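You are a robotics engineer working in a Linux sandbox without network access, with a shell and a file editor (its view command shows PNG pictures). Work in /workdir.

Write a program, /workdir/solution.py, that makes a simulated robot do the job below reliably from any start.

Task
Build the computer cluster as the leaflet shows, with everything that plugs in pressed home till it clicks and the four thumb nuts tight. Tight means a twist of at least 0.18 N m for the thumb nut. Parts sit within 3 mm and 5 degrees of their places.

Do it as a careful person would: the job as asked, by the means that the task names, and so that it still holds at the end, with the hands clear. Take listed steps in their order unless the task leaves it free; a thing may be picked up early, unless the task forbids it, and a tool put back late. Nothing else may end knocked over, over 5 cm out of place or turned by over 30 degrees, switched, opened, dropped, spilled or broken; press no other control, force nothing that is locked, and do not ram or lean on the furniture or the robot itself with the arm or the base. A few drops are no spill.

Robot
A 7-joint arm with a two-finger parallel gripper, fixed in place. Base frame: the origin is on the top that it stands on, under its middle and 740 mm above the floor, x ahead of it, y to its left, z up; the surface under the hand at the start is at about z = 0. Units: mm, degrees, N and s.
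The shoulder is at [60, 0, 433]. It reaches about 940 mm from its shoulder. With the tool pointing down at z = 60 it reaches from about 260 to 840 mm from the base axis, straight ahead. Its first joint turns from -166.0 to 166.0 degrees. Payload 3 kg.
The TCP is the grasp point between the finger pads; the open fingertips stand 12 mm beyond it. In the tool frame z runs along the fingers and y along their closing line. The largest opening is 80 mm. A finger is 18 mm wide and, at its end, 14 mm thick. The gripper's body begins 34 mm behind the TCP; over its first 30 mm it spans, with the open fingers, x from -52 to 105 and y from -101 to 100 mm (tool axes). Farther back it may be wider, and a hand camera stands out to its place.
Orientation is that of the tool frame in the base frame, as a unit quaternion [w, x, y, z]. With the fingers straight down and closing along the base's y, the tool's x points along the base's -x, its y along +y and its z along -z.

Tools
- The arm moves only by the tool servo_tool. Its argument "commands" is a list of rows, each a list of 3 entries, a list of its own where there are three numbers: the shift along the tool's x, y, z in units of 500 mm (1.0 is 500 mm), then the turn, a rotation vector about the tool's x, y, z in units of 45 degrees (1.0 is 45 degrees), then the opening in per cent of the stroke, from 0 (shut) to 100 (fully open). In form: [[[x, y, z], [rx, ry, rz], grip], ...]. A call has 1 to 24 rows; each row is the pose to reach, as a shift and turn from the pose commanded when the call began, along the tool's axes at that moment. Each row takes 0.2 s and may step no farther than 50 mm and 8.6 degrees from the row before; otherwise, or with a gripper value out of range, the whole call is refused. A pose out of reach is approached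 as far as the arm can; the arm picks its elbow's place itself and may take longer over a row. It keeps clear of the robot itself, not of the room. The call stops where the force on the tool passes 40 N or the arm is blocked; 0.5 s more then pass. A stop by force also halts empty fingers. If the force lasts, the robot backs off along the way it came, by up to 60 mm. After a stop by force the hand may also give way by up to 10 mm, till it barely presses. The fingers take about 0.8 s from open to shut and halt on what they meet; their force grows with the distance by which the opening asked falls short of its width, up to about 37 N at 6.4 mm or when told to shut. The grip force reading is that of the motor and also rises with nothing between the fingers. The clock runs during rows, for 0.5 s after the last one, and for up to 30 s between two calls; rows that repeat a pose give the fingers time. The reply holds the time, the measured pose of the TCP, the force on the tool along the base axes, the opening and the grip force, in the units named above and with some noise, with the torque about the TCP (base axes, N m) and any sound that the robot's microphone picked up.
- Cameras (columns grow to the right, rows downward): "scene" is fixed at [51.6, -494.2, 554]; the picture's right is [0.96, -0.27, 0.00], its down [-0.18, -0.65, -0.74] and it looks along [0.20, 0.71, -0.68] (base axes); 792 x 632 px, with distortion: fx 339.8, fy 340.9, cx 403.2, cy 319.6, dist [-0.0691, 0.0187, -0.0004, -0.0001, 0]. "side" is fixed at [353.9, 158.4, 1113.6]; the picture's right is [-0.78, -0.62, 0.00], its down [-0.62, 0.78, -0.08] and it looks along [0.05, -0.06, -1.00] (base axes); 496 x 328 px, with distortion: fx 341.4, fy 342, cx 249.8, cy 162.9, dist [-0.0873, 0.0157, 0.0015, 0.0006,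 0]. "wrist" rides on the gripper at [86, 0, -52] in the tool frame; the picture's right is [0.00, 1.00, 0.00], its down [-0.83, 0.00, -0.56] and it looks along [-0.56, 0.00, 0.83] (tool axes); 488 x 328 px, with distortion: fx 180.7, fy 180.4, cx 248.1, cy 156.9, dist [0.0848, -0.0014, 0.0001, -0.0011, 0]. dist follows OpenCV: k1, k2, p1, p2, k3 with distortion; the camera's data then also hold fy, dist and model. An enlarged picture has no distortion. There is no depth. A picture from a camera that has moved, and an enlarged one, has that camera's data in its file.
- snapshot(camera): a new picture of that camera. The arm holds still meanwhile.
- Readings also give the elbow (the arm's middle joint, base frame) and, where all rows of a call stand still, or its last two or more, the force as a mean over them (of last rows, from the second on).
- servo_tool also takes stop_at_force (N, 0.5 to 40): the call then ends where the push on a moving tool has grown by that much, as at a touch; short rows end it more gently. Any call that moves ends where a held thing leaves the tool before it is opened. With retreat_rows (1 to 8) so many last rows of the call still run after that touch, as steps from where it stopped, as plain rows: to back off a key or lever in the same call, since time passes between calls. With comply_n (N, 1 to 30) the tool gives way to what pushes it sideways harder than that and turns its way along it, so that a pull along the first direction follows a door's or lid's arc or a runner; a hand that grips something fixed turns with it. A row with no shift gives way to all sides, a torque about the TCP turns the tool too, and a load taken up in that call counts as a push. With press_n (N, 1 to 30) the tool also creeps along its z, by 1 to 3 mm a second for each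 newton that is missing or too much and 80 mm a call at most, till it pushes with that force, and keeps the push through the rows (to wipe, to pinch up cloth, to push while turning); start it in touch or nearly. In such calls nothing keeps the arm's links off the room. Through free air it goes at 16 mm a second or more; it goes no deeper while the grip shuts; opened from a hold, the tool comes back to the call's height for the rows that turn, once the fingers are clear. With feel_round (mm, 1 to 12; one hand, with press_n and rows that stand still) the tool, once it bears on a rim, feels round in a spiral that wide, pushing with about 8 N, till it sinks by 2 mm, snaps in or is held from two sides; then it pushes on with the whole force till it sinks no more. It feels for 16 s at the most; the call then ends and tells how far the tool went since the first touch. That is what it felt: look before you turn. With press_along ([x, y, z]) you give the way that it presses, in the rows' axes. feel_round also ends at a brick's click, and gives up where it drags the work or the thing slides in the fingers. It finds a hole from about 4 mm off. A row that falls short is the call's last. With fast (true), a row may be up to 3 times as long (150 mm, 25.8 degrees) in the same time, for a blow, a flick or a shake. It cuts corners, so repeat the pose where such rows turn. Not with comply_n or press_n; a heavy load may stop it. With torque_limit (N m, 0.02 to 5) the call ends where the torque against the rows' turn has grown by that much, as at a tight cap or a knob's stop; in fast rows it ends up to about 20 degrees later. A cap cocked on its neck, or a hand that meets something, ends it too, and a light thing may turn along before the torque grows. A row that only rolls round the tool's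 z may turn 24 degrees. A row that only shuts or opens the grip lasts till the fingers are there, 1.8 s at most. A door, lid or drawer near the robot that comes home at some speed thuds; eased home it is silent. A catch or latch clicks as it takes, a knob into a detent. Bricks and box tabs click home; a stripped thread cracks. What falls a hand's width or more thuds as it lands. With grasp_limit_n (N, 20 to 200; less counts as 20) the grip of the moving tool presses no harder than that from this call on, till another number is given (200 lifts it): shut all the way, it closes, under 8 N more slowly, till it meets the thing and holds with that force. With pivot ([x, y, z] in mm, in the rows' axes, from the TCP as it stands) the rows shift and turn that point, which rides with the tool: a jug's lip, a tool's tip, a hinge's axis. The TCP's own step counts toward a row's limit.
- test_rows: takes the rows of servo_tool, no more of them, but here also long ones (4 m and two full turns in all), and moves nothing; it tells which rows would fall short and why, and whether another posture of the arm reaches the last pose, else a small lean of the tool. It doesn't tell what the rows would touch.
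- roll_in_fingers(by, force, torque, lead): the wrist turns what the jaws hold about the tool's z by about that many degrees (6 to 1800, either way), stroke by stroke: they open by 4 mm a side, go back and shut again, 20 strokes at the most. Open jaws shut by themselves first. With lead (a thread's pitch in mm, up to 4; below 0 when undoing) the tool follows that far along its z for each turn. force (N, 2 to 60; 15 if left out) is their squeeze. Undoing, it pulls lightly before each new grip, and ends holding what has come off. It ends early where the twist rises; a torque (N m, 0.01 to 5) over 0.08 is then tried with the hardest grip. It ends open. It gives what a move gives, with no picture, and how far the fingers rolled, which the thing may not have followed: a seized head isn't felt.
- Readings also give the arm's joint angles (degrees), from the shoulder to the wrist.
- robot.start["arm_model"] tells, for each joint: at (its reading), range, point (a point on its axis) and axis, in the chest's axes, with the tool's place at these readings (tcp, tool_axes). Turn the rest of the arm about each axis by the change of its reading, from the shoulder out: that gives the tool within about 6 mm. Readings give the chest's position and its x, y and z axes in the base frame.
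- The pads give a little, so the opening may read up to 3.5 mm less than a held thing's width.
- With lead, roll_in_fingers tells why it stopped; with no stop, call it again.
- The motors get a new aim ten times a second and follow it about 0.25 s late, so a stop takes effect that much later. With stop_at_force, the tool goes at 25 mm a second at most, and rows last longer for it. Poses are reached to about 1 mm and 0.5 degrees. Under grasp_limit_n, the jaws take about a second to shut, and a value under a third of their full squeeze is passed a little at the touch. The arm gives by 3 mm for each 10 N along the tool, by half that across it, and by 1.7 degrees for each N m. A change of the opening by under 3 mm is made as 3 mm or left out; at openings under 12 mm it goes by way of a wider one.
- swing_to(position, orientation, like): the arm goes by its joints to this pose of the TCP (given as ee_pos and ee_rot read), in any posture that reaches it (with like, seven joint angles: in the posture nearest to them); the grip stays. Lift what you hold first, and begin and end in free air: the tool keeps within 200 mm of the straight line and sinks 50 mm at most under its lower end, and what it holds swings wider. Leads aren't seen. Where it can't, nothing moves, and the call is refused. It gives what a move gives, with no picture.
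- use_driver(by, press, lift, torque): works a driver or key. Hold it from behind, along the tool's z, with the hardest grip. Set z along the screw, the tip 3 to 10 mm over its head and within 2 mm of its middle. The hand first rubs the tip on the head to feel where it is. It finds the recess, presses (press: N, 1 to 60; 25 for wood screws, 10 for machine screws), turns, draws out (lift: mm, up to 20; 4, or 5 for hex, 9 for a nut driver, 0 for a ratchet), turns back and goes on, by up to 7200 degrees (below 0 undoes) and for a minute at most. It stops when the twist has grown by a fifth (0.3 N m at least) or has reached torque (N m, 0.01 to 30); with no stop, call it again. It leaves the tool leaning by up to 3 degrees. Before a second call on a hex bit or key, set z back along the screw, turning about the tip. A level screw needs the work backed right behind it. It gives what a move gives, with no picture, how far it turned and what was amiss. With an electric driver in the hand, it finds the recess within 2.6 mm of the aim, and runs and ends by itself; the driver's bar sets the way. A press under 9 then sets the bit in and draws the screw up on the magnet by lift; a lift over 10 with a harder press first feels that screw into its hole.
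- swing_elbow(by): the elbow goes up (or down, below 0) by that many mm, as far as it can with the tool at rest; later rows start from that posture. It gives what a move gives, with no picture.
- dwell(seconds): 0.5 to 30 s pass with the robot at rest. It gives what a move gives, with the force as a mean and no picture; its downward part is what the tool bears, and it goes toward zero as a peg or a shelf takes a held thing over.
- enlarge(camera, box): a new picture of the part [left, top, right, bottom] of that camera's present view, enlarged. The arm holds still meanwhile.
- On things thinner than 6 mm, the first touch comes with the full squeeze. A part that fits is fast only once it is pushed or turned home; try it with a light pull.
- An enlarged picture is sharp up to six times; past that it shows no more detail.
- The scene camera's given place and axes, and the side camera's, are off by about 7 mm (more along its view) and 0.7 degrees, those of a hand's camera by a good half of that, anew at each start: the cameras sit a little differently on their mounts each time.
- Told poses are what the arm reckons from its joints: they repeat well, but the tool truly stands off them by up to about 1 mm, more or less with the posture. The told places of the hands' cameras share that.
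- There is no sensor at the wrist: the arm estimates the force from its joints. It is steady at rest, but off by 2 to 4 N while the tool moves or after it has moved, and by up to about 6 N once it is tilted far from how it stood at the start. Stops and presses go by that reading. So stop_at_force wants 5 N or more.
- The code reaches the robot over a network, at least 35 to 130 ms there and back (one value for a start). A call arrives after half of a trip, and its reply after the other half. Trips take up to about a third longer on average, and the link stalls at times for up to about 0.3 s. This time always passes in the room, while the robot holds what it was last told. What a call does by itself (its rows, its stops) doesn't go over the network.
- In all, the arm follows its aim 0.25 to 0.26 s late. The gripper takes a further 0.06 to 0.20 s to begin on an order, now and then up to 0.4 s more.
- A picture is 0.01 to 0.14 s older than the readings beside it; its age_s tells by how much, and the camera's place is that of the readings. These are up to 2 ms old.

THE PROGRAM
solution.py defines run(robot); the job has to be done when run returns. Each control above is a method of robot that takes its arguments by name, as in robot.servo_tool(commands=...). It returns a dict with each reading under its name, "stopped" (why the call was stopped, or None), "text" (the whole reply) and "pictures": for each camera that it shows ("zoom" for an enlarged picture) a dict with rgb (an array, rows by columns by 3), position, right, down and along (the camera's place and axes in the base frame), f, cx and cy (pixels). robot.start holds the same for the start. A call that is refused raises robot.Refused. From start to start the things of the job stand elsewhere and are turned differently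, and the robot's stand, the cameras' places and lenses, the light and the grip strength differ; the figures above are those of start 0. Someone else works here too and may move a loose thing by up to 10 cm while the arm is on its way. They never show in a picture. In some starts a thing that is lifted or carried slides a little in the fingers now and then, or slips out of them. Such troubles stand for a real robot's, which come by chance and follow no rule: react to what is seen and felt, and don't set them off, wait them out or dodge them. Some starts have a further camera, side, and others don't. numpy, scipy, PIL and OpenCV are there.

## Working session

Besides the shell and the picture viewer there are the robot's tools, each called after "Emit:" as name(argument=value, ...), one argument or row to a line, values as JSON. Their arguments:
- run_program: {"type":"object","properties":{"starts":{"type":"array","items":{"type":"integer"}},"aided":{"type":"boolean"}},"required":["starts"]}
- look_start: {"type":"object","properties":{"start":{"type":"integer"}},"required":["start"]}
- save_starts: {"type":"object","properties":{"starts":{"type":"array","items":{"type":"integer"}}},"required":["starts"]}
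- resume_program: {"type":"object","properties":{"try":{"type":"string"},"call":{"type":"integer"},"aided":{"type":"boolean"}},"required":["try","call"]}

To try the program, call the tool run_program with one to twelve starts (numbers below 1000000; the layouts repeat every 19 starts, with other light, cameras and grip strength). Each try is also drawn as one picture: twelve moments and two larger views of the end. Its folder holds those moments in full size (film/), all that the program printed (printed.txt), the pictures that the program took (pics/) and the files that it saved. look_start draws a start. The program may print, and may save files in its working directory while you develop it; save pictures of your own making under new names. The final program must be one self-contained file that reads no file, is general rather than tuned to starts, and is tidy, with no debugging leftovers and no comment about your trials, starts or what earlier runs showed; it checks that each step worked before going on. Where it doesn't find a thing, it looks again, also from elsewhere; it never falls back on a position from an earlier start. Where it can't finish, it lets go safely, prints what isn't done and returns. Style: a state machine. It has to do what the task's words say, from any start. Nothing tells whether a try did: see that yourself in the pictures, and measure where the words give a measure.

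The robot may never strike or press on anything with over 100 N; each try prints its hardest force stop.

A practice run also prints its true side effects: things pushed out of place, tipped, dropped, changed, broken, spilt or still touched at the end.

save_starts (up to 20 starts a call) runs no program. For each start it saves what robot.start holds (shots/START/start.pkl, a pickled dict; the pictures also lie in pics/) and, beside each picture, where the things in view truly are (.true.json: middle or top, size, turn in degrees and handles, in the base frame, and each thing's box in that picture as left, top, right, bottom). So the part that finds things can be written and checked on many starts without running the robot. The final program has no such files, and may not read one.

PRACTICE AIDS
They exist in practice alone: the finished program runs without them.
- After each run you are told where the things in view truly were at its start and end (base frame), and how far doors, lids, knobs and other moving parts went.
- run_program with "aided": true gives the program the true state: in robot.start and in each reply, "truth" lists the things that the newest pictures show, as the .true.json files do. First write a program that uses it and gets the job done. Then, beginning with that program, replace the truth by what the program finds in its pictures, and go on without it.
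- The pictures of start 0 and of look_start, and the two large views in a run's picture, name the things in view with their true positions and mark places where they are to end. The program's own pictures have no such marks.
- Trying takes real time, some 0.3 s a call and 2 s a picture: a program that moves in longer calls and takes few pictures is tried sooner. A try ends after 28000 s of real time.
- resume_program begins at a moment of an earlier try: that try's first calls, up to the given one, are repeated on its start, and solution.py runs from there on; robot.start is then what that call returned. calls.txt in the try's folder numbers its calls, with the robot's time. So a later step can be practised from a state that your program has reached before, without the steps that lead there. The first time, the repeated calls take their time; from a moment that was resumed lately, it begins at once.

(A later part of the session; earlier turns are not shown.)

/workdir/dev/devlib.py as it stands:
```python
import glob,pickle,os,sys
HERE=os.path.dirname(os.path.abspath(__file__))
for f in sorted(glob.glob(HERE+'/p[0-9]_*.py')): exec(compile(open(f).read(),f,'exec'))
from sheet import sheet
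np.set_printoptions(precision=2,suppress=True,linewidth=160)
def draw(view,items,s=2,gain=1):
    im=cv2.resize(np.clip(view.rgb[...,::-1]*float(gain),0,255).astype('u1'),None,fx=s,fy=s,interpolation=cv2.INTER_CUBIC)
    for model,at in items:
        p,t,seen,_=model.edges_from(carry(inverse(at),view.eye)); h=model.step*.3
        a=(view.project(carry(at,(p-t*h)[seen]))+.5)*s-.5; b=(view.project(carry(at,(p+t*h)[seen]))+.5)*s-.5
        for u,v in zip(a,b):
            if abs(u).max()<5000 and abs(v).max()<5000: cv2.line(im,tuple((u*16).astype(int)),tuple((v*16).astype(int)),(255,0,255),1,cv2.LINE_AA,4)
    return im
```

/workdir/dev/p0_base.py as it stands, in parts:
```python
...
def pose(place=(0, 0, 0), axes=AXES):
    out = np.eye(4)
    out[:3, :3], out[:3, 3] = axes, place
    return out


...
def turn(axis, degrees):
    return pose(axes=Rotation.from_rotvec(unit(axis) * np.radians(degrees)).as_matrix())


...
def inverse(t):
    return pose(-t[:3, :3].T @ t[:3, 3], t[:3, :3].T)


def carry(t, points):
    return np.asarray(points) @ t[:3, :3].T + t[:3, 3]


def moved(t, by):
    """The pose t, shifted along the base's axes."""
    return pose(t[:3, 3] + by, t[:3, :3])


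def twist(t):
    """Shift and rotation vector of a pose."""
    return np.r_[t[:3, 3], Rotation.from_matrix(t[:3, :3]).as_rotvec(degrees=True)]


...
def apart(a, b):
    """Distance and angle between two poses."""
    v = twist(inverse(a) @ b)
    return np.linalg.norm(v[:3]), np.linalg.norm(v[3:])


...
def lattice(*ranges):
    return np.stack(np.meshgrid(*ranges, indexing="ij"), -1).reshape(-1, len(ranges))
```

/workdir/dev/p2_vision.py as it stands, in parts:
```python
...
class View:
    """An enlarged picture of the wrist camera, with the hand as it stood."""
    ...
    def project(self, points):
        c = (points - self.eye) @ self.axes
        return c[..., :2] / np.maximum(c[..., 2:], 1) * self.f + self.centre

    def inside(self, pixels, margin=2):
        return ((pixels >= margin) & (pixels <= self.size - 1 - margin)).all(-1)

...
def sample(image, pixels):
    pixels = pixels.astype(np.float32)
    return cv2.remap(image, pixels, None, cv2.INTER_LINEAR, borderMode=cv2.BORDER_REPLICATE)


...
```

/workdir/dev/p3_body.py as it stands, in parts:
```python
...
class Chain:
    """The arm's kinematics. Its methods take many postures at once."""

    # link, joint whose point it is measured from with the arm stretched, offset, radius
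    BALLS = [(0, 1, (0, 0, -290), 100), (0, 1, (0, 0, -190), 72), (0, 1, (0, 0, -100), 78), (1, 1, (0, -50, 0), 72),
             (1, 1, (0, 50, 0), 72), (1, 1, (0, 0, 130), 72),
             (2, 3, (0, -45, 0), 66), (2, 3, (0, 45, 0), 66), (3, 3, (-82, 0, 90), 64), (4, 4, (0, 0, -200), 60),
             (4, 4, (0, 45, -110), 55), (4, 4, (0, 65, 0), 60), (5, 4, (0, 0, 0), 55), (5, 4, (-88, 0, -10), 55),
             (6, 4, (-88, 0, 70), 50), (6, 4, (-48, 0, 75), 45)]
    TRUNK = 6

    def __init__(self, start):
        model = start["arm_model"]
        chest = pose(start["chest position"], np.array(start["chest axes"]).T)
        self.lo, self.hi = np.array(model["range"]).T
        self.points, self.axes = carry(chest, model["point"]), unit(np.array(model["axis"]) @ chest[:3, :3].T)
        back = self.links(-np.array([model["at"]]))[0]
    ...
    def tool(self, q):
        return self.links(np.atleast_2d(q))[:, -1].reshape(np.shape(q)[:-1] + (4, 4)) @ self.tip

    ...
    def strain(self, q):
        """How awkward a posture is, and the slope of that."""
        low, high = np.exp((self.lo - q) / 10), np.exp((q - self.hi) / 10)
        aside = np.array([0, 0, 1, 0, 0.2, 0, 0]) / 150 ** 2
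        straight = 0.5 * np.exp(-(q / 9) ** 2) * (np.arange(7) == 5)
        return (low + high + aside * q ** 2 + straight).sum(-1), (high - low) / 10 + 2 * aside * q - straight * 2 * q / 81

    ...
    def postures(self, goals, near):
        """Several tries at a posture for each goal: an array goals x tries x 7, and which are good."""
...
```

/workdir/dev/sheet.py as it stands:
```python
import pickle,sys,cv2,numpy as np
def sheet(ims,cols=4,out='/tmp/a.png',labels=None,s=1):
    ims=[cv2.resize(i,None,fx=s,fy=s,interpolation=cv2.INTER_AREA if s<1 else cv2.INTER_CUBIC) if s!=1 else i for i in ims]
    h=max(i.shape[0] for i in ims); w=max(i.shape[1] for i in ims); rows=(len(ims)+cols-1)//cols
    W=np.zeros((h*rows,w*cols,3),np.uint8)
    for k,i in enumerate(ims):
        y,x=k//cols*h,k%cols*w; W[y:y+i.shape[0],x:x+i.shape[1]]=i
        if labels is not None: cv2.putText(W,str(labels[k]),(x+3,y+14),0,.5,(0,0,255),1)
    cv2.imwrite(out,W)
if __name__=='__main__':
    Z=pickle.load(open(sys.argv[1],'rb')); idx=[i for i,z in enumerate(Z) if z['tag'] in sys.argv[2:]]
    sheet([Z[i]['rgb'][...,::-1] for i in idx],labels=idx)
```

View /tmp/a.png

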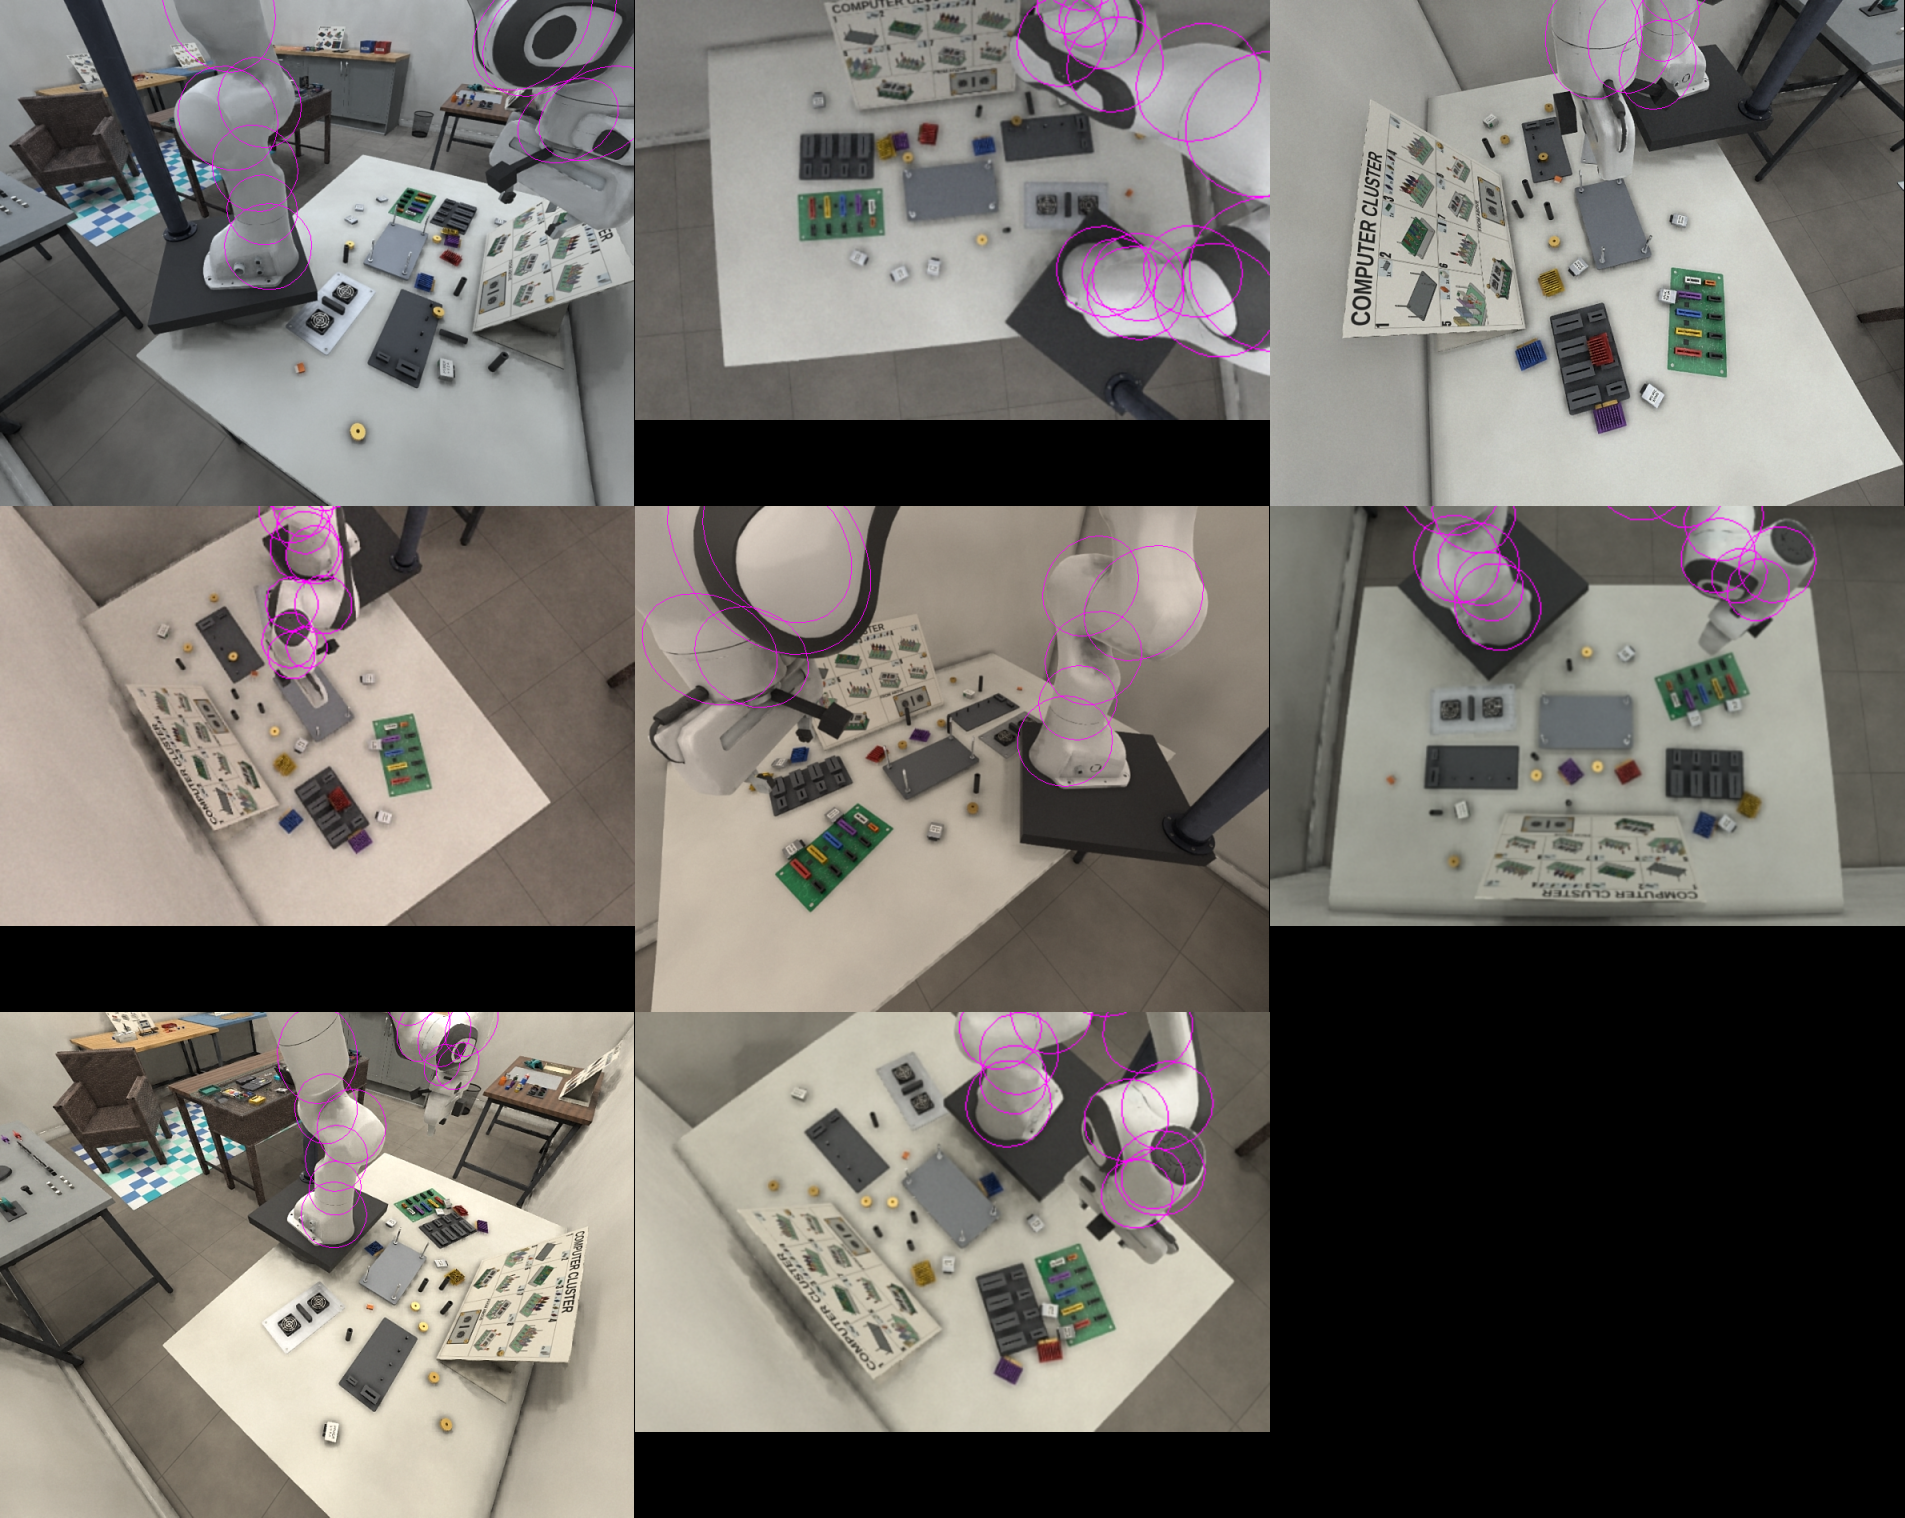

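```bash
cd /workdir/dev; python3 - <<'E'
s=open('p3_body.py').read()
s=s.replace("""(4, 4, (0, 45, -110), 55), (4, 4, (0, 65, 0), 60), (5, 4, (0, 0, 0), 55), (5, 4, (-88, 0, -10), 55),
             (6, 4, (-88, 0, 70), 50), (6, 4, (-48, 0, 75), 45)]""","""(4, 4, (0, -65, -110), 55), (4, 4, (0, -70, 0), 64), (5, 4, (0, 0, 0), 57), (5, 4, (-88, 0, -10), 55),
             (6, 4, (-88, 0, 70), 50), (6, 4, (-135, 0, 80), 42)]""")
s=s.replace("""        straight = 0.5 * np.exp(-(q / 9) ** 2) * (np.arange(7) == 5)
        return (low + high + aside * q ** 2 + straight).sum(-1), (high - low) / 10 + 2 * aside * q - straight * 2 * q / 81""","""        return (low + high + aside * q ** 2).sum(-1), (high - low) / 10 + 2 * aside * q""")
s=s.replace("(0, 1, (0, 0, -290), 100)","(0, 1, (-15, 0, -300), 100)").replace("(1, 1, (0, -50, 0), 72),","(1, 1, (0, -58, 0), 72),").replace("(1, 1, (0, 50, 0), 72)","(1, 1, (0, 58, 0), 72)")
open('p3_body.py','w').write(s)
E
python3 /tmp/t.py >/dev/null; cp /tmp/a.png /tmp/b.png
cat > p4_arm.py <<'E'
# ----------------------------------------------------------------------------- the robot's controls

class Fault(Exception):
    """A step did not work."""


STROKE = 80.0
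DOWN = pose(axes=np.diag([-1.0, 1.0, -1.0]))


def pointing(place, yaw, tilt=0.0):
    """A pose of the tool, fingers down, whose camera looks towards yaw; tilt raises its gaze."""
    return moved(turn(EZ, yaw) @ DOWN @ turn(EY, -tilt), place)


class Arm:
    """Sends the robot its orders and keeps its last readings."""

    def __init__(self, robot):
        self.robot, self.chain, self.grip = robot, Chain(robot.start), 100.0
        self.read(robot.start)
        self.lens = robot.start["pictures"]["wrist"]
        self.mount = np.eye(4)
        self.seat = inverse(self.tool) @ View(self.lens, self.mount, self.tool, self.opening).told
        self.still = True

    def read(self, reply):
        w, x, y, z = reply["ee_rot"]
        self.tool = pose(reply["ee_pos"], Rotation.from_quat([x, y, z, w]).as_matrix())
        self.q, self.opening = np.array(reply["joint angles"]), reply["grip_width"]
        self.reply, self.still = reply, False
        return reply

    def rows(self, twists, **how):
        commands = [[(v[:3] / 500).tolist(), (v[3:] / 45).tolist(), self.grip] for v in np.array(twists, float)]
        return self.read(self.robot.servo_tool(commands=commands, **how))

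    def step(self, way, pace=40.0, rest=0, **how):
        """Moves straight by a twist in the tool's frame, pace mm to a row, and rests for some rows."""
        count = np.ceil(max(np.linalg.norm(way[:3]) / pace, np.linalg.norm(way[3:]) / min(8, pace / 2), 1))
        count = int(min(count, 24 - rest))
        return self.rows([way * min(k / count, 1) for k in range(1, count + rest + 1)], **how)

    def glide(self, goal, pace=40.0, rest=0, **how):
        return self.step(twist(inverse(self.tool) @ goal), pace, rest, **how)

    def wait(self, rows=1, **how):
        return self.rows(np.zeros((rows, 6)), **how)

    def set_jaws(self, opening, **how):
        self.grip = float(np.clip(100 * opening / STROKE, 0, 100))
        self.wait(2, **how)

    def swing(self, q):
        goal = self.chain.tool(q)
        x, y, z, w = Rotation.from_matrix(goal[:3, :3]).as_quat()
        return self.read(self.robot.swing_to(position=goal[:3, 3].tolist(), orientation=[w, x, y, z], like=q.tolist()))

    def pixel(self, points, tool):
        """Where points show in the camera's plain picture, and how far ahead they are."""
        c = carry(inverse(tool @ self.seat @ self.mount), points)
        ray = c[..., :2] / np.maximum(c[..., 2:], 1)
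        bulge = 1 + self.lens["dist"][0] * (ray * ray).sum(-1, keepdims=True)
        return ray * bulge * self.lens["f"] + [self.lens["cx"], self.lens["cy"]], c[..., 2]

    def picture(self, pixel, zoom):
        """An enlarged picture round a pixel of the plain one."""
        if not self.still:
            self.wait()
        size = np.array(self.lens["rgb"].shape[1::-1])
        half = size / np.clip(zoom, 1.05, 6) / 2
        middle = np.clip(pixel, half, size - half)
        box = np.r_[middle - half, middle + half].round().astype(int).tolist()
        reply = self.robot.enlarge(camera="wrist", box=box)
        self.still = True
        return View(reply["pictures"]["zoom"], self.mount, self.tool, self.opening)

    def picture_of(self, points):
        """The closest picture that holds all these points."""
        pixels, size = self.pixel(points, self.tool)[0], self.lens["rgb"].shape[1::-1]
        lo, hi = np.clip(pixels.min(0), 0, size), np.clip(pixels.max(0), 0, size)
        return self.picture((lo + hi) / 2, (size / (hi - lo + 6)).min())


E
cat > build.py <<'E'
import glob,sys,os
os.chdir(os.path.dirname(os.path.abspath(__file__)))
src=''.join(open(f).read() for f in sorted(glob.glob('p[0-9]_*.py')))
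for extra in sys.argv[1:]: src+='\n\n'+open(extra).read()
open('../solution.py','w').write(src.rstrip()+'\n')
compile(src,'solution.py','exec'); print(len(src.splitlines()),'lines')
E
cat > x_wide.py <<'E'
import pickle
def run(robot):
    a=Arm(robot); views=[]
    def go(t):
        q,ok=a.chain.postures([t],a.q); cost=np.where(ok[0],a.chain.strain(q[0])[0]+np.abs(q[0]-a.q).max(1)/100,99)
        r=a.swing(q[0][cost.argmin()]); print(r['time'],a.q,np.round(apart(a.tool,t),1))
    a.glide(moved(a.tool,[0,0,100]))
    for y,rolls in((-110,(-60,0,60)),(110,(60,0,-60))):
        for roll in rolls:
            t=pointing([0,0,0],roll,-8); t=moved(t,np.array([380,y,600])-(t@a.seat)[:3,3]); go(t)
            for px in lattice([130,358],[82,200]): views.append(a.picture(px,2))
    for y in (-100,50,200):
        t=pointing([0,0,0],0,-45); t=moved(t,np.array([380,y,420])-(t@a.seat)[:3,3]); go(t)
        views.append(a.picture([244,120],1.3))
    pickle.dump([v.__dict__ for v in views],open('wide.pkl','wb'))
E
python3 build.py x_wide.py
```

```text
691 lines
```

View /tmp/b.png

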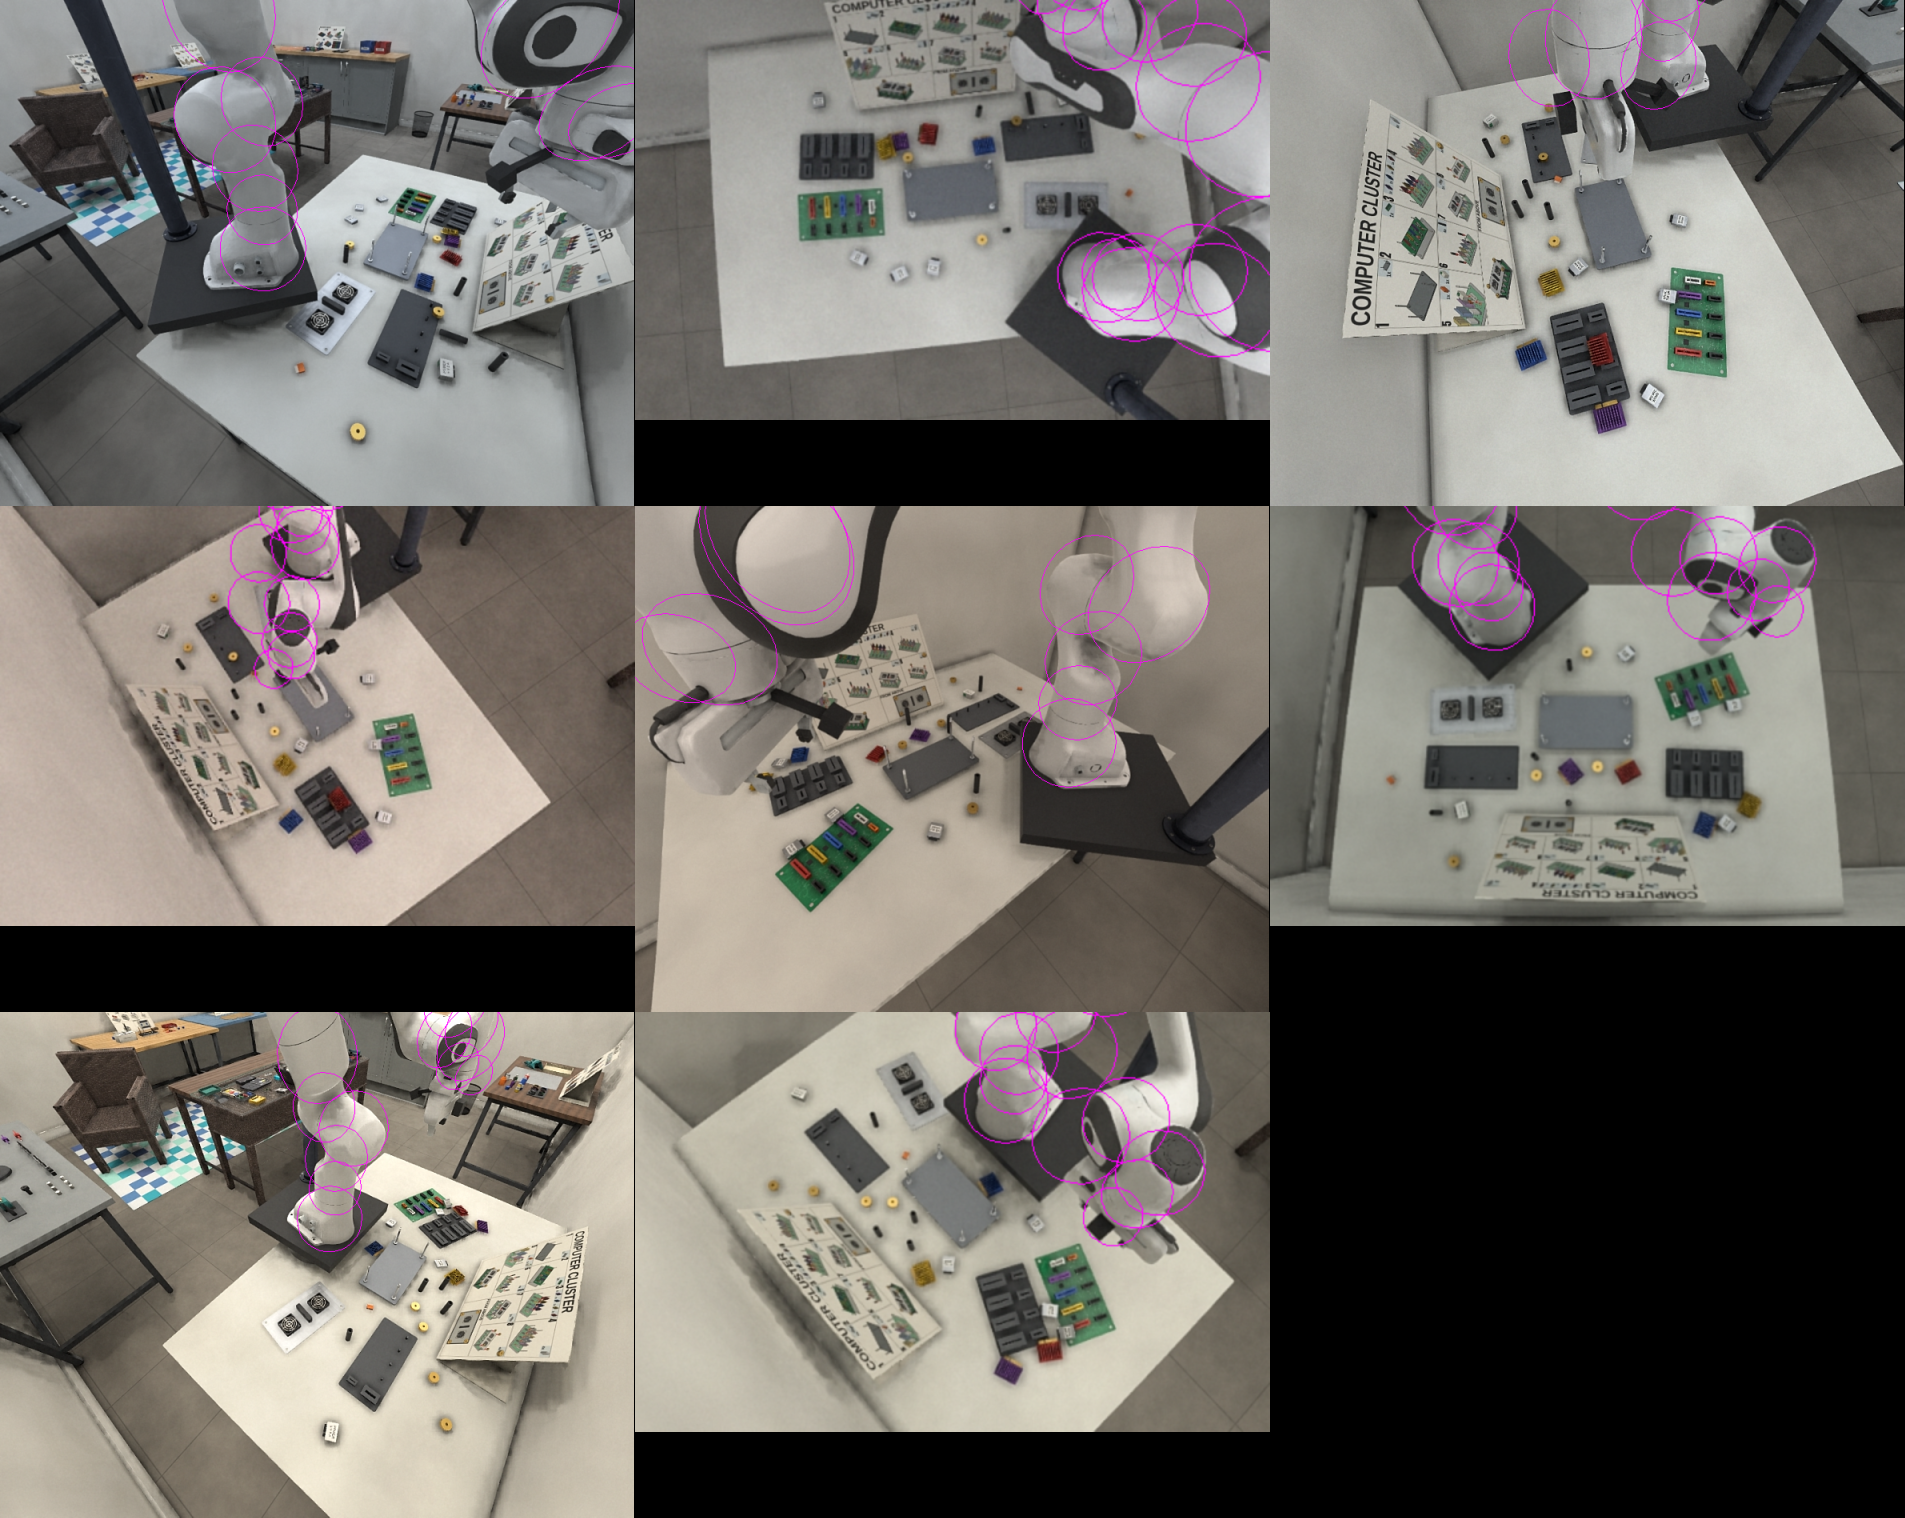

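Emit:
run_program(
  starts=[0,3,9,13],
  aided=true,
)

```text
start 0: the program ran to its end; ended at 28 s after 46 calls; force stops 0; side effects: none; picture: runs/007_start0/film.png
truly, at the start (base frame, mm): carrier board middle [629.0, 271.0, 6.0], turned -137.0 degrees; spacer tube middle [274.0, 39.0, 30.0], turned 78.0 degrees; spacer tube middle [469.0, -354.0, 30.0], turned -46.0 degrees; spacer tube middle [517.0, -157.0, 30.0], turned 167.0 degrees; spacer tube middle [430.0, -266.0, 7.0], turned 49.0 degrees; fan deck middle [190.0, -113.0, 12.0], turned -142.0 degrees; red computer card middle [587.0, -33.0, 8.0], turned -149.0 degrees; plug-in drive middle [360.0, 223.0, 5.0], turned -63.0 degrees; yellow computer card middle [648.0, 67.0, 15.0], turned 54.0 degrees; plug-in drive middle [417.0, 293.0, 5.0], turned 65.0 degrees; blue computer card middle [455.0, -101.0, 8.0], turned 140.0 degrees; plug-in drive middle [520.0, 324.0, 5.0], turned 14.0 degrees; purple computer card middle [636.0, 31.0, 8.0], turned 139.0 degrees; plug-in drive middle [873.0, 75.0, 5.0], turned 134.0 degrees; power module middle [368.0, -331.0, 10.0], turned -32.0 degrees; plug-in fuse middle [78.0, -242.0, 3.0], turned -178.0 degrees
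truly, at the end (base frame, mm): carrier board middle [629.0, 271.0, 6.0], turned -137.0 degrees; spacer tube middle [274.0, 39.0, 30.0], turned 78.0 degrees; spacer tube middle [469.0, -354.0, 30.0], turned -46.0 degrees; spacer tube middle [517.0, -157.0, 30.0], turned 167.0 degrees; spacer tube middle [430.0, -266.0, 7.0], turned 49.0 degrees; fan deck middle [190.0, -113.0, 12.0], turned -142.0 degrees; red computer card middle [587.0, -33.0, 8.0], turned -149.0 degrees; plug-in drive middle [360.0, 223.0, 5.0], turned -63.0 degrees; yellow computer card middle [648.0, 67.0, 15.0], turned 54.0 degrees; plug-in drive middle [417.0, 293.0, 5.0], turned 65.0 degrees; blue computer card middle [455.0, -101.0, 8.0], turned 140.0 degrees; plug-in drive middle [520.0, 324.0, 5.0], turned 14.0 degrees; purple computer card middle [636.0, 31.0, 8.0], turned 139.0 degrees; plug-in drive middle [873.0, 75.0, 5.0], turned 134.0 degrees; power module middle [368.0, -331.0, 10.0], turned -32.0 degrees; plug-in fuse middle [78.0, -242.0, 3.0], turned -178.0 degrees
3.4 [-36.6 -24.6   6.8 126.8   6.6  84.4  28.6] [0.6 0.3]
6.4 [ -6.1 -21.5  -7.1 124.   -4.2  85.2 -12.1] [0.6 0.3]
9.4 [  4.4 -33.9  -5.7 134.9 -10.2  83.  -58.6] [0.6 0.1]
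12.0 [ 14.  -24.9  12.1 126.9   0.2  84.1 -35.4] [0.4 0.3]
15.0 [  5.  -21.5   8.1 123.9   4.5  85.4  11.7] [0.4 0.3]
18.0 [ -4.6 -33.9   5.8 134.9  10.   82.9  58.5] [0.3 0.2]
21.4 [-13.9   4.5   2.4 130.2  -8.2  89.6  -8.1] [0.3 0.1]
23.6 [ -4.7   3.4  10.7 131.6   3.6  89.7   4.6] [0.2 0.3]
26.4 [  4.2   9.2  18.3 124.9  13.4  88.5  17.9] [1.  0.2]

start 3: the program ran to its end; ended at 33 s after 46 calls; force stops 0; side effects: none; picture: runs/007_start3/film.png
truly, at the start (base frame, mm): carrier board middle [167.0, 629.0, 6.0], turned -113.0 degrees; spacer tube middle [427.0, 300.0, 30.0], turned 55.0 degrees; spacer tube middle [467.0, 222.0, 30.0], turned -157.0 degrees; spacer tube middle [553.0, 52.0, 30.0], turned -106.0 degrees; spacer tube middle [500.0, 275.0, 30.0], turned -61.0 degrees; fan deck middle [217.0, 65.0, 12.0], turned -111.0 degrees; red computer card middle [392.0, 635.0, 26.0], turned 0.0 degrees; plug-in drive middle [313.0, 741.0, 5.0], turned -50.0 degrees; yellow computer card middle [459.0, 469.0, 8.0], turned -172.0 degrees; plug-in drive middle [392.0, 449.0, 5.0], turned 28.0 degrees; blue computer card middle [529.0, 607.0, 8.0], turned 100.0 degrees; plug-in drive middle [119.0, 391.0, 5.0], turned 148.0 degrees; purple computer card middle [403.0, 756.0, 8.0], turned 90.0 degrees; plug-in drive middle [213.0, 567.0, 9.0], turned -31.0 degrees; power module middle [546.0, -82.0, 10.0], turned -56.0 degrees; plug-in fuse middle [387.0, 193.0, 5.0], turned 90.0 degrees
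truly, at the end (base frame, mm): carrier board middle [167.0, 629.0, 6.0], turned -113.0 degrees; spacer tube middle [427.0, 300.0, 30.0], turned 55.0 degrees; spacer tube middle [467.0, 222.0, 30.0], turned -157.0 degrees; spacer tube middle [553.0, 52.0, 30.0], turned -106.0 degrees; spacer tube middle [500.0, 275.0, 30.0], turned -61.0 degrees; fan deck middle [217.0, 65.0, 12.0], turned -111.0 degrees; red computer card middle [392.0, 635.0, 26.0], turned 0.0 degrees; plug-in drive middle [313.0, 741.0, 5.0], turned -50.0 degrees; yellow computer card middle [459.0, 469.0, 8.0], turned -172.0 degrees; plug-in drive middle [392.0, 449.0, 5.0], turned 28.0 degrees; blue computer card middle [529.0, 607.0, 8.0], turned 100.0 degrees; plug-in drive middle [119.0, 391.0, 5.0], turned 148.0 degrees; purple computer card middle [403.0, 756.0, 8.0], turned 90.0 degrees; plug-in drive middle [213.0, 567.0, 9.0], turned -31.0 degrees; power module middle [546.0, -82.0, 10.0], turned -56.0 degrees; plug-in fuse middle [387.0, 193.0, 5.0], turned 90.0 degrees
4.0 [ 24.4 -34.9 -41.3 126.3 -16.2  87.   51.4] [1.  0.2]
8.4 [ 22.1 -25.4 -30.3 123.8 -13.2  86.9  -3.2] [0.5 0. ]
11.9 [ 19.3 -35.6 -17.1 134.5 -16.5  84.6 -52.4] [0.1 0.3]
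15.7 [ 2.820e+01 -2.440e+01  1.000e-01  1.269e+02 -4.300e+00  8.430e+01
 -3.090e+01] [1.2 0.3]
19.8 [  5.9 -21.6   7.2 124.    4.5  85.5  11.8] [0.5 0.2]
23.2 [ -3.6 -34.    4.9 135.   10.   82.7  59. ] [0.7 0.3]
27.1 [-14.7   4.5   3.  130.1  -8.1  89.8  -8.2] [0.6 0.4]
29.4 [ -5.3   3.4  11.3 131.6   3.5  89.9   4.8] [0.7 0.4]
31.7 [  3.6   9.1  19.  124.9  13.4  88.7  18.2] [0.2 0.2]

start 9: the program ran to its end; ended at 27 s after 46 calls; force stops 0; side effects: none; picture: runs/007_start9/film.png
truly, at the start (base frame, mm): carrier board middle [224.0, 361.0, 6.0], turned -100.0 degrees; spacer tube middle [302.0, -303.0, 30.0], turned 158.0 degrees; spacer tube middle [385.0, -160.0, 34.0], turned 104.0 degrees; spacer tube middle [352.0, -434.0, 30.0], turned 179.0 degrees; spacer tube middle [443.0, -233.0, 34.0], turned -34.0 degrees; fan deck middle [169.0, -254.0, 12.0], turned -111.0 degrees; red computer card middle [525.0, 308.0, 8.0], turned 47.0 degrees; plug-in drive middle [152.0, 373.0, 6.0], turned 170.0 degrees; yellow computer card middle [503.0, 457.0, 8.0], turned -160.0 degrees; plug-in drive middle [432.0, 84.0, 5.0], turned 140.0 degrees; blue computer card middle [437.0, 139.0, 8.0], turned -100.0 degrees; plug-in drive middle [286.0, 241.0, 5.0], turned 148.0 degrees; purple computer card middle [412.0, 459.0, 8.0], turned 141.0 degrees; plug-in drive middle [386.0, 198.0, 5.0], turned 10.0 degrees; power module middle [573.0, -308.0, 10.0], turned -26.0 degrees; plug-in fuse middle [291.0, -408.0, 3.0], turned -160.0 degrees
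truly, at the end (base frame, mm): carrier board middle [224.0, 361.0, 6.0], turned -100.0 degrees; spacer tube middle [302.0, -303.0, 30.0], turned 158.0 degrees; spacer tube middle [385.0, -160.0, 34.0], turned 104.0 degrees; spacer tube middle [352.0, -434.0, 30.0], turned 179.0 degrees; spacer tube middle [443.0, -233.0, 34.0], turned -34.0 degrees; fan deck middle [169.0, -254.0, 12.0], turned -111.0 degrees; red computer card middle [525.0, 308.0, 8.0], turned 47.0 degrees; plug-in drive middle [152.0, 373.0, 6.0], turned 170.0 degrees; yellow computer card middle [503.0, 457.0, 8.0], turned -160.0 degrees; plug-in drive middle [432.0, 84.0, 5.0], turned 140.0 degrees; blue computer card middle [437.0, 139.0, 8.0], turned -100.0 degrees; plug-in drive middle [286.0, 241.0, 5.0], turned 148.0 degrees; purple computer card middle [412.0, 459.0, 8.0], turned 141.0 degrees; plug-in drive middle [386.0, 198.0, 5.0], turned 10.0 degrees; power module middle [573.0, -308.0, 10.0], turned -26.0 degrees; plug-in fuse middle [291.0, -408.0, 3.0], turned -160.0 degrees
2.9 [ 24.  -34.9 -41.1 126.4 -16.1  86.8  51.2] [0.6 0.2]
6.0 [ 21.7 -25.2 -30.1 123.6 -12.9  86.9  -3.7] [0.7 0.4]
8.9 [ 18.8 -35.6 -16.8 134.7 -16.2  84.4 -52.7] [0.6 0.4]
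11.9 [ 27.8 -24.5   0.4 127.   -4.1  84.1 -31. ] [0.7 0.3]
15.5 [  6.3 -21.8   6.9 124.2   4.4  85.1  11.7] [0.1 0.3]
18.3 [ -3.9 -33.7   5.3 134.7   9.8  83.2  59. ] [0.3 0.3]
21.7 [-14.    4.5   2.5 130.1  -8.3  89.8  -7.9] [0.7 0.1]
23.6 [ -4.8   3.5  10.7 131.6   3.5  89.8   4.7] [0.6 0.2]
25.7 [  4.2   9.2  18.4 124.8  13.4  88.8  18. ] [0.3 0.2]

start 13: the program ran to its end; ended at 28 s after 46 calls; force stops 0; side effects: none; picture: runs/007_start13/film.png
truly, at the start (base frame, mm): carrier board middle [219.0, 427.0, 6.0], turned -113.0 degrees; spacer tube middle [388.0, 35.0, 30.0], turned 77.0 degrees; spacer tube middle [439.0, 83.0, 30.0], turned 66.0 degrees; spacer tube middle [295.0, -238.0, 30.0], turned 150.0 degrees; spacer tube middle [477.0, 5.0, 30.0], turned -47.0 degrees; fan deck middle [152.0, -256.0, 12.0], turned -102.0 degrees; red computer card middle [358.0, 480.0, 9.0], turned 65.0 degrees; plug-in drive middle [169.0, 237.0, 5.0], turned -94.0 degrees; yellow computer card middle [460.0, 150.0, 8.0], turned 160.0 degrees; plug-in drive middle [296.0, 412.0, 8.0], turned 155.0 degrees; blue computer card middle [185.0, 90.0, 8.0], turned 166.0 degrees; plug-in drive middle [401.0, 175.0, 5.0], turned -135.0 degrees; purple computer card middle [457.0, 449.0, 8.0], turned 21.0 degrees; plug-in drive middle [301.0, 476.0, 13.0], turned 157.0 degrees; power module middle [392.0, -451.0, 10.0], turned -155.0 degrees; plug-in fuse middle [291.0, -114.0, 3.0], turned 113.0 degrees
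truly, at the end (base frame, mm): carrier board middle [219.0, 427.0, 6.0], turned -113.0 degrees; spacer tube middle [388.0, 35.0, 30.0], turned 77.0 degrees; spacer tube middle [439.0, 83.0, 30.0], turned 66.0 degrees; spacer tube middle [295.0, -238.0, 30.0], turned 150.0 degrees; spacer tube middle [477.0, 5.0, 30.0], turned -47.0 degrees; fan deck middle [152.0, -256.0, 12.0], turned -102.0 degrees; red computer card middle [358.0, 480.0, 9.0], turned 65.0 degrees; plug-in drive middle [169.0, 237.0, 5.0], turned -94.0 degrees; yellow computer card middle [460.0, 150.0, 8.0], turned 160.0 degrees; plug-in drive middle [296.0, 412.0, 8.0], turned 155.0 degrees; blue computer card middle [185.0, 90.0, 8.0], turned 166.0 degrees; plug-in drive middle [401.0, 175.0, 5.0], turned -135.0 degrees; purple computer card middle [457.0, 449.0, 8.0], turned 21.0 degrees; plug-in drive middle [301.0, 476.0, 13.0], turned 157.0 degrees; power module middle [392.0, -451.0, 10.0], turned -155.0 degrees; plug-in fuse middle [291.0, -114.0, 3.0], turned 113.0 degrees
3.6 [ 42.5 -47.4 -51.2 125.3 -27.7  92.6  63.4] [0.8 0.4]
6.9 [ 46.5 -35.5 -47.3 122.9 -24.3  91.4   8.1] [0.3 0.1]
10.0 [ 40.5 -41.4 -32.  133.5 -26.1  89.7 -42.2] [0.3 0.3]
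12.5 [ 49.3 -25.8 -17.  126.8 -11.1  85.3 -23.8] [0.7 0.4]
15.4 [ 23.9 -21.9  -7.8 124.3  -0.7  84.9  17.1] [0.8 0.3]
18.4 [ -3.3 -33.7   4.9 134.8   9.8  83.   59.1] [0.4 0.2]
21.9 [-15.4   4.4   3.8 130.2  -8.1  89.9  -8. ] [0.5 0.3]
24.7 [ -6.2   3.3  12.  131.7   3.8  89.8   4.7] [0.4 0.3]
26.7 [  3.    9.2  19.8 124.9  13.2  88.7  18.2] [0.7 0.4]
```

```bash
cd /workdir/dev; sed -i 's/(0, -65, -110)/(0, 65, -110)/; s/(0, -70, 0)/(0, 70, 0)/; s/(-135, 0, 80)/(-40, 0, 80)/' p3_body.py
cat >> devlib.py <<'E'
def load_views(path):
    out=[]
    for d in pickle.load(open(path,'rb')):
        v=View.__new__(View); v.__dict__.update({k:x for k,x in d.items() if k in('rgb','f','centre','size','told','tool','opening','camera','eye','axes')}); out.append(v)
    return out
def ortho(v,at,xr,yr,s):
    x,y=np.meshgrid(np.arange(*xr,1/s),np.arange(yr[1],yr[0],-1/s)); P=carry(at,np.stack([x,y,0*x],-1)); px=v.project(P)
    return sample(v.rgb[...,::-1].copy(),px),v.inside(px)&((P-v.eye)@v.axes[:,2]>10)
def gridlines(im,xr,yr,s,step):
    for a in range(int(np.ceil(xr[0]/step))*step,int(xr[1]),step): X=int((a-xr[0])*s); cv2.line(im,(X,0),(X,im.shape[0]),(255,160,0),1); cv2.putText(im,str(a),(X+1,11),0,.4,(0,0,255),1)
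    for a in range(int(np.ceil(yr[0]/step))*step,int(yr[1]),step): Y=int((yr[1]-a)*s); cv2.line(im,(0,Y),(im.shape[1],Y),(255,160,0),1); cv2.putText(im,str(a),(1,Y-1),0,.4,(0,0,255),1)
    return im
E
cat > /tmp/t2.py <<'E'
import sys; sys.path.insert(0,'/workdir/dev')
from devlib import *
V=load_views('/workdir/runs/007_start9/wide.pkl')
sheet([v.rgb[...,::-1] for v in V],6,labels=range(99),s=.66)
ims=[]
for st in (0,3,9,13):
    V=load_views(f'/workdir/runs/007_start{st}/wide.pkl'); xr,yr=(-100,1100),(-800,1000)
    A=[ortho(v,np.eye(4),xr,yr,.4) for v in V[:24]]
    M=np.nanmedian([np.where(m[...,None],a,np.nan) for a,m in A],0); ims.append(gridlines(np.nan_to_num(M).astype('u1'),xr,yr,.4,200))
sheet(ims,4,out='/tmp/b.png')
E
python3 /tmp/t2.py 2>/dev/null
```

```text
(no output)
```

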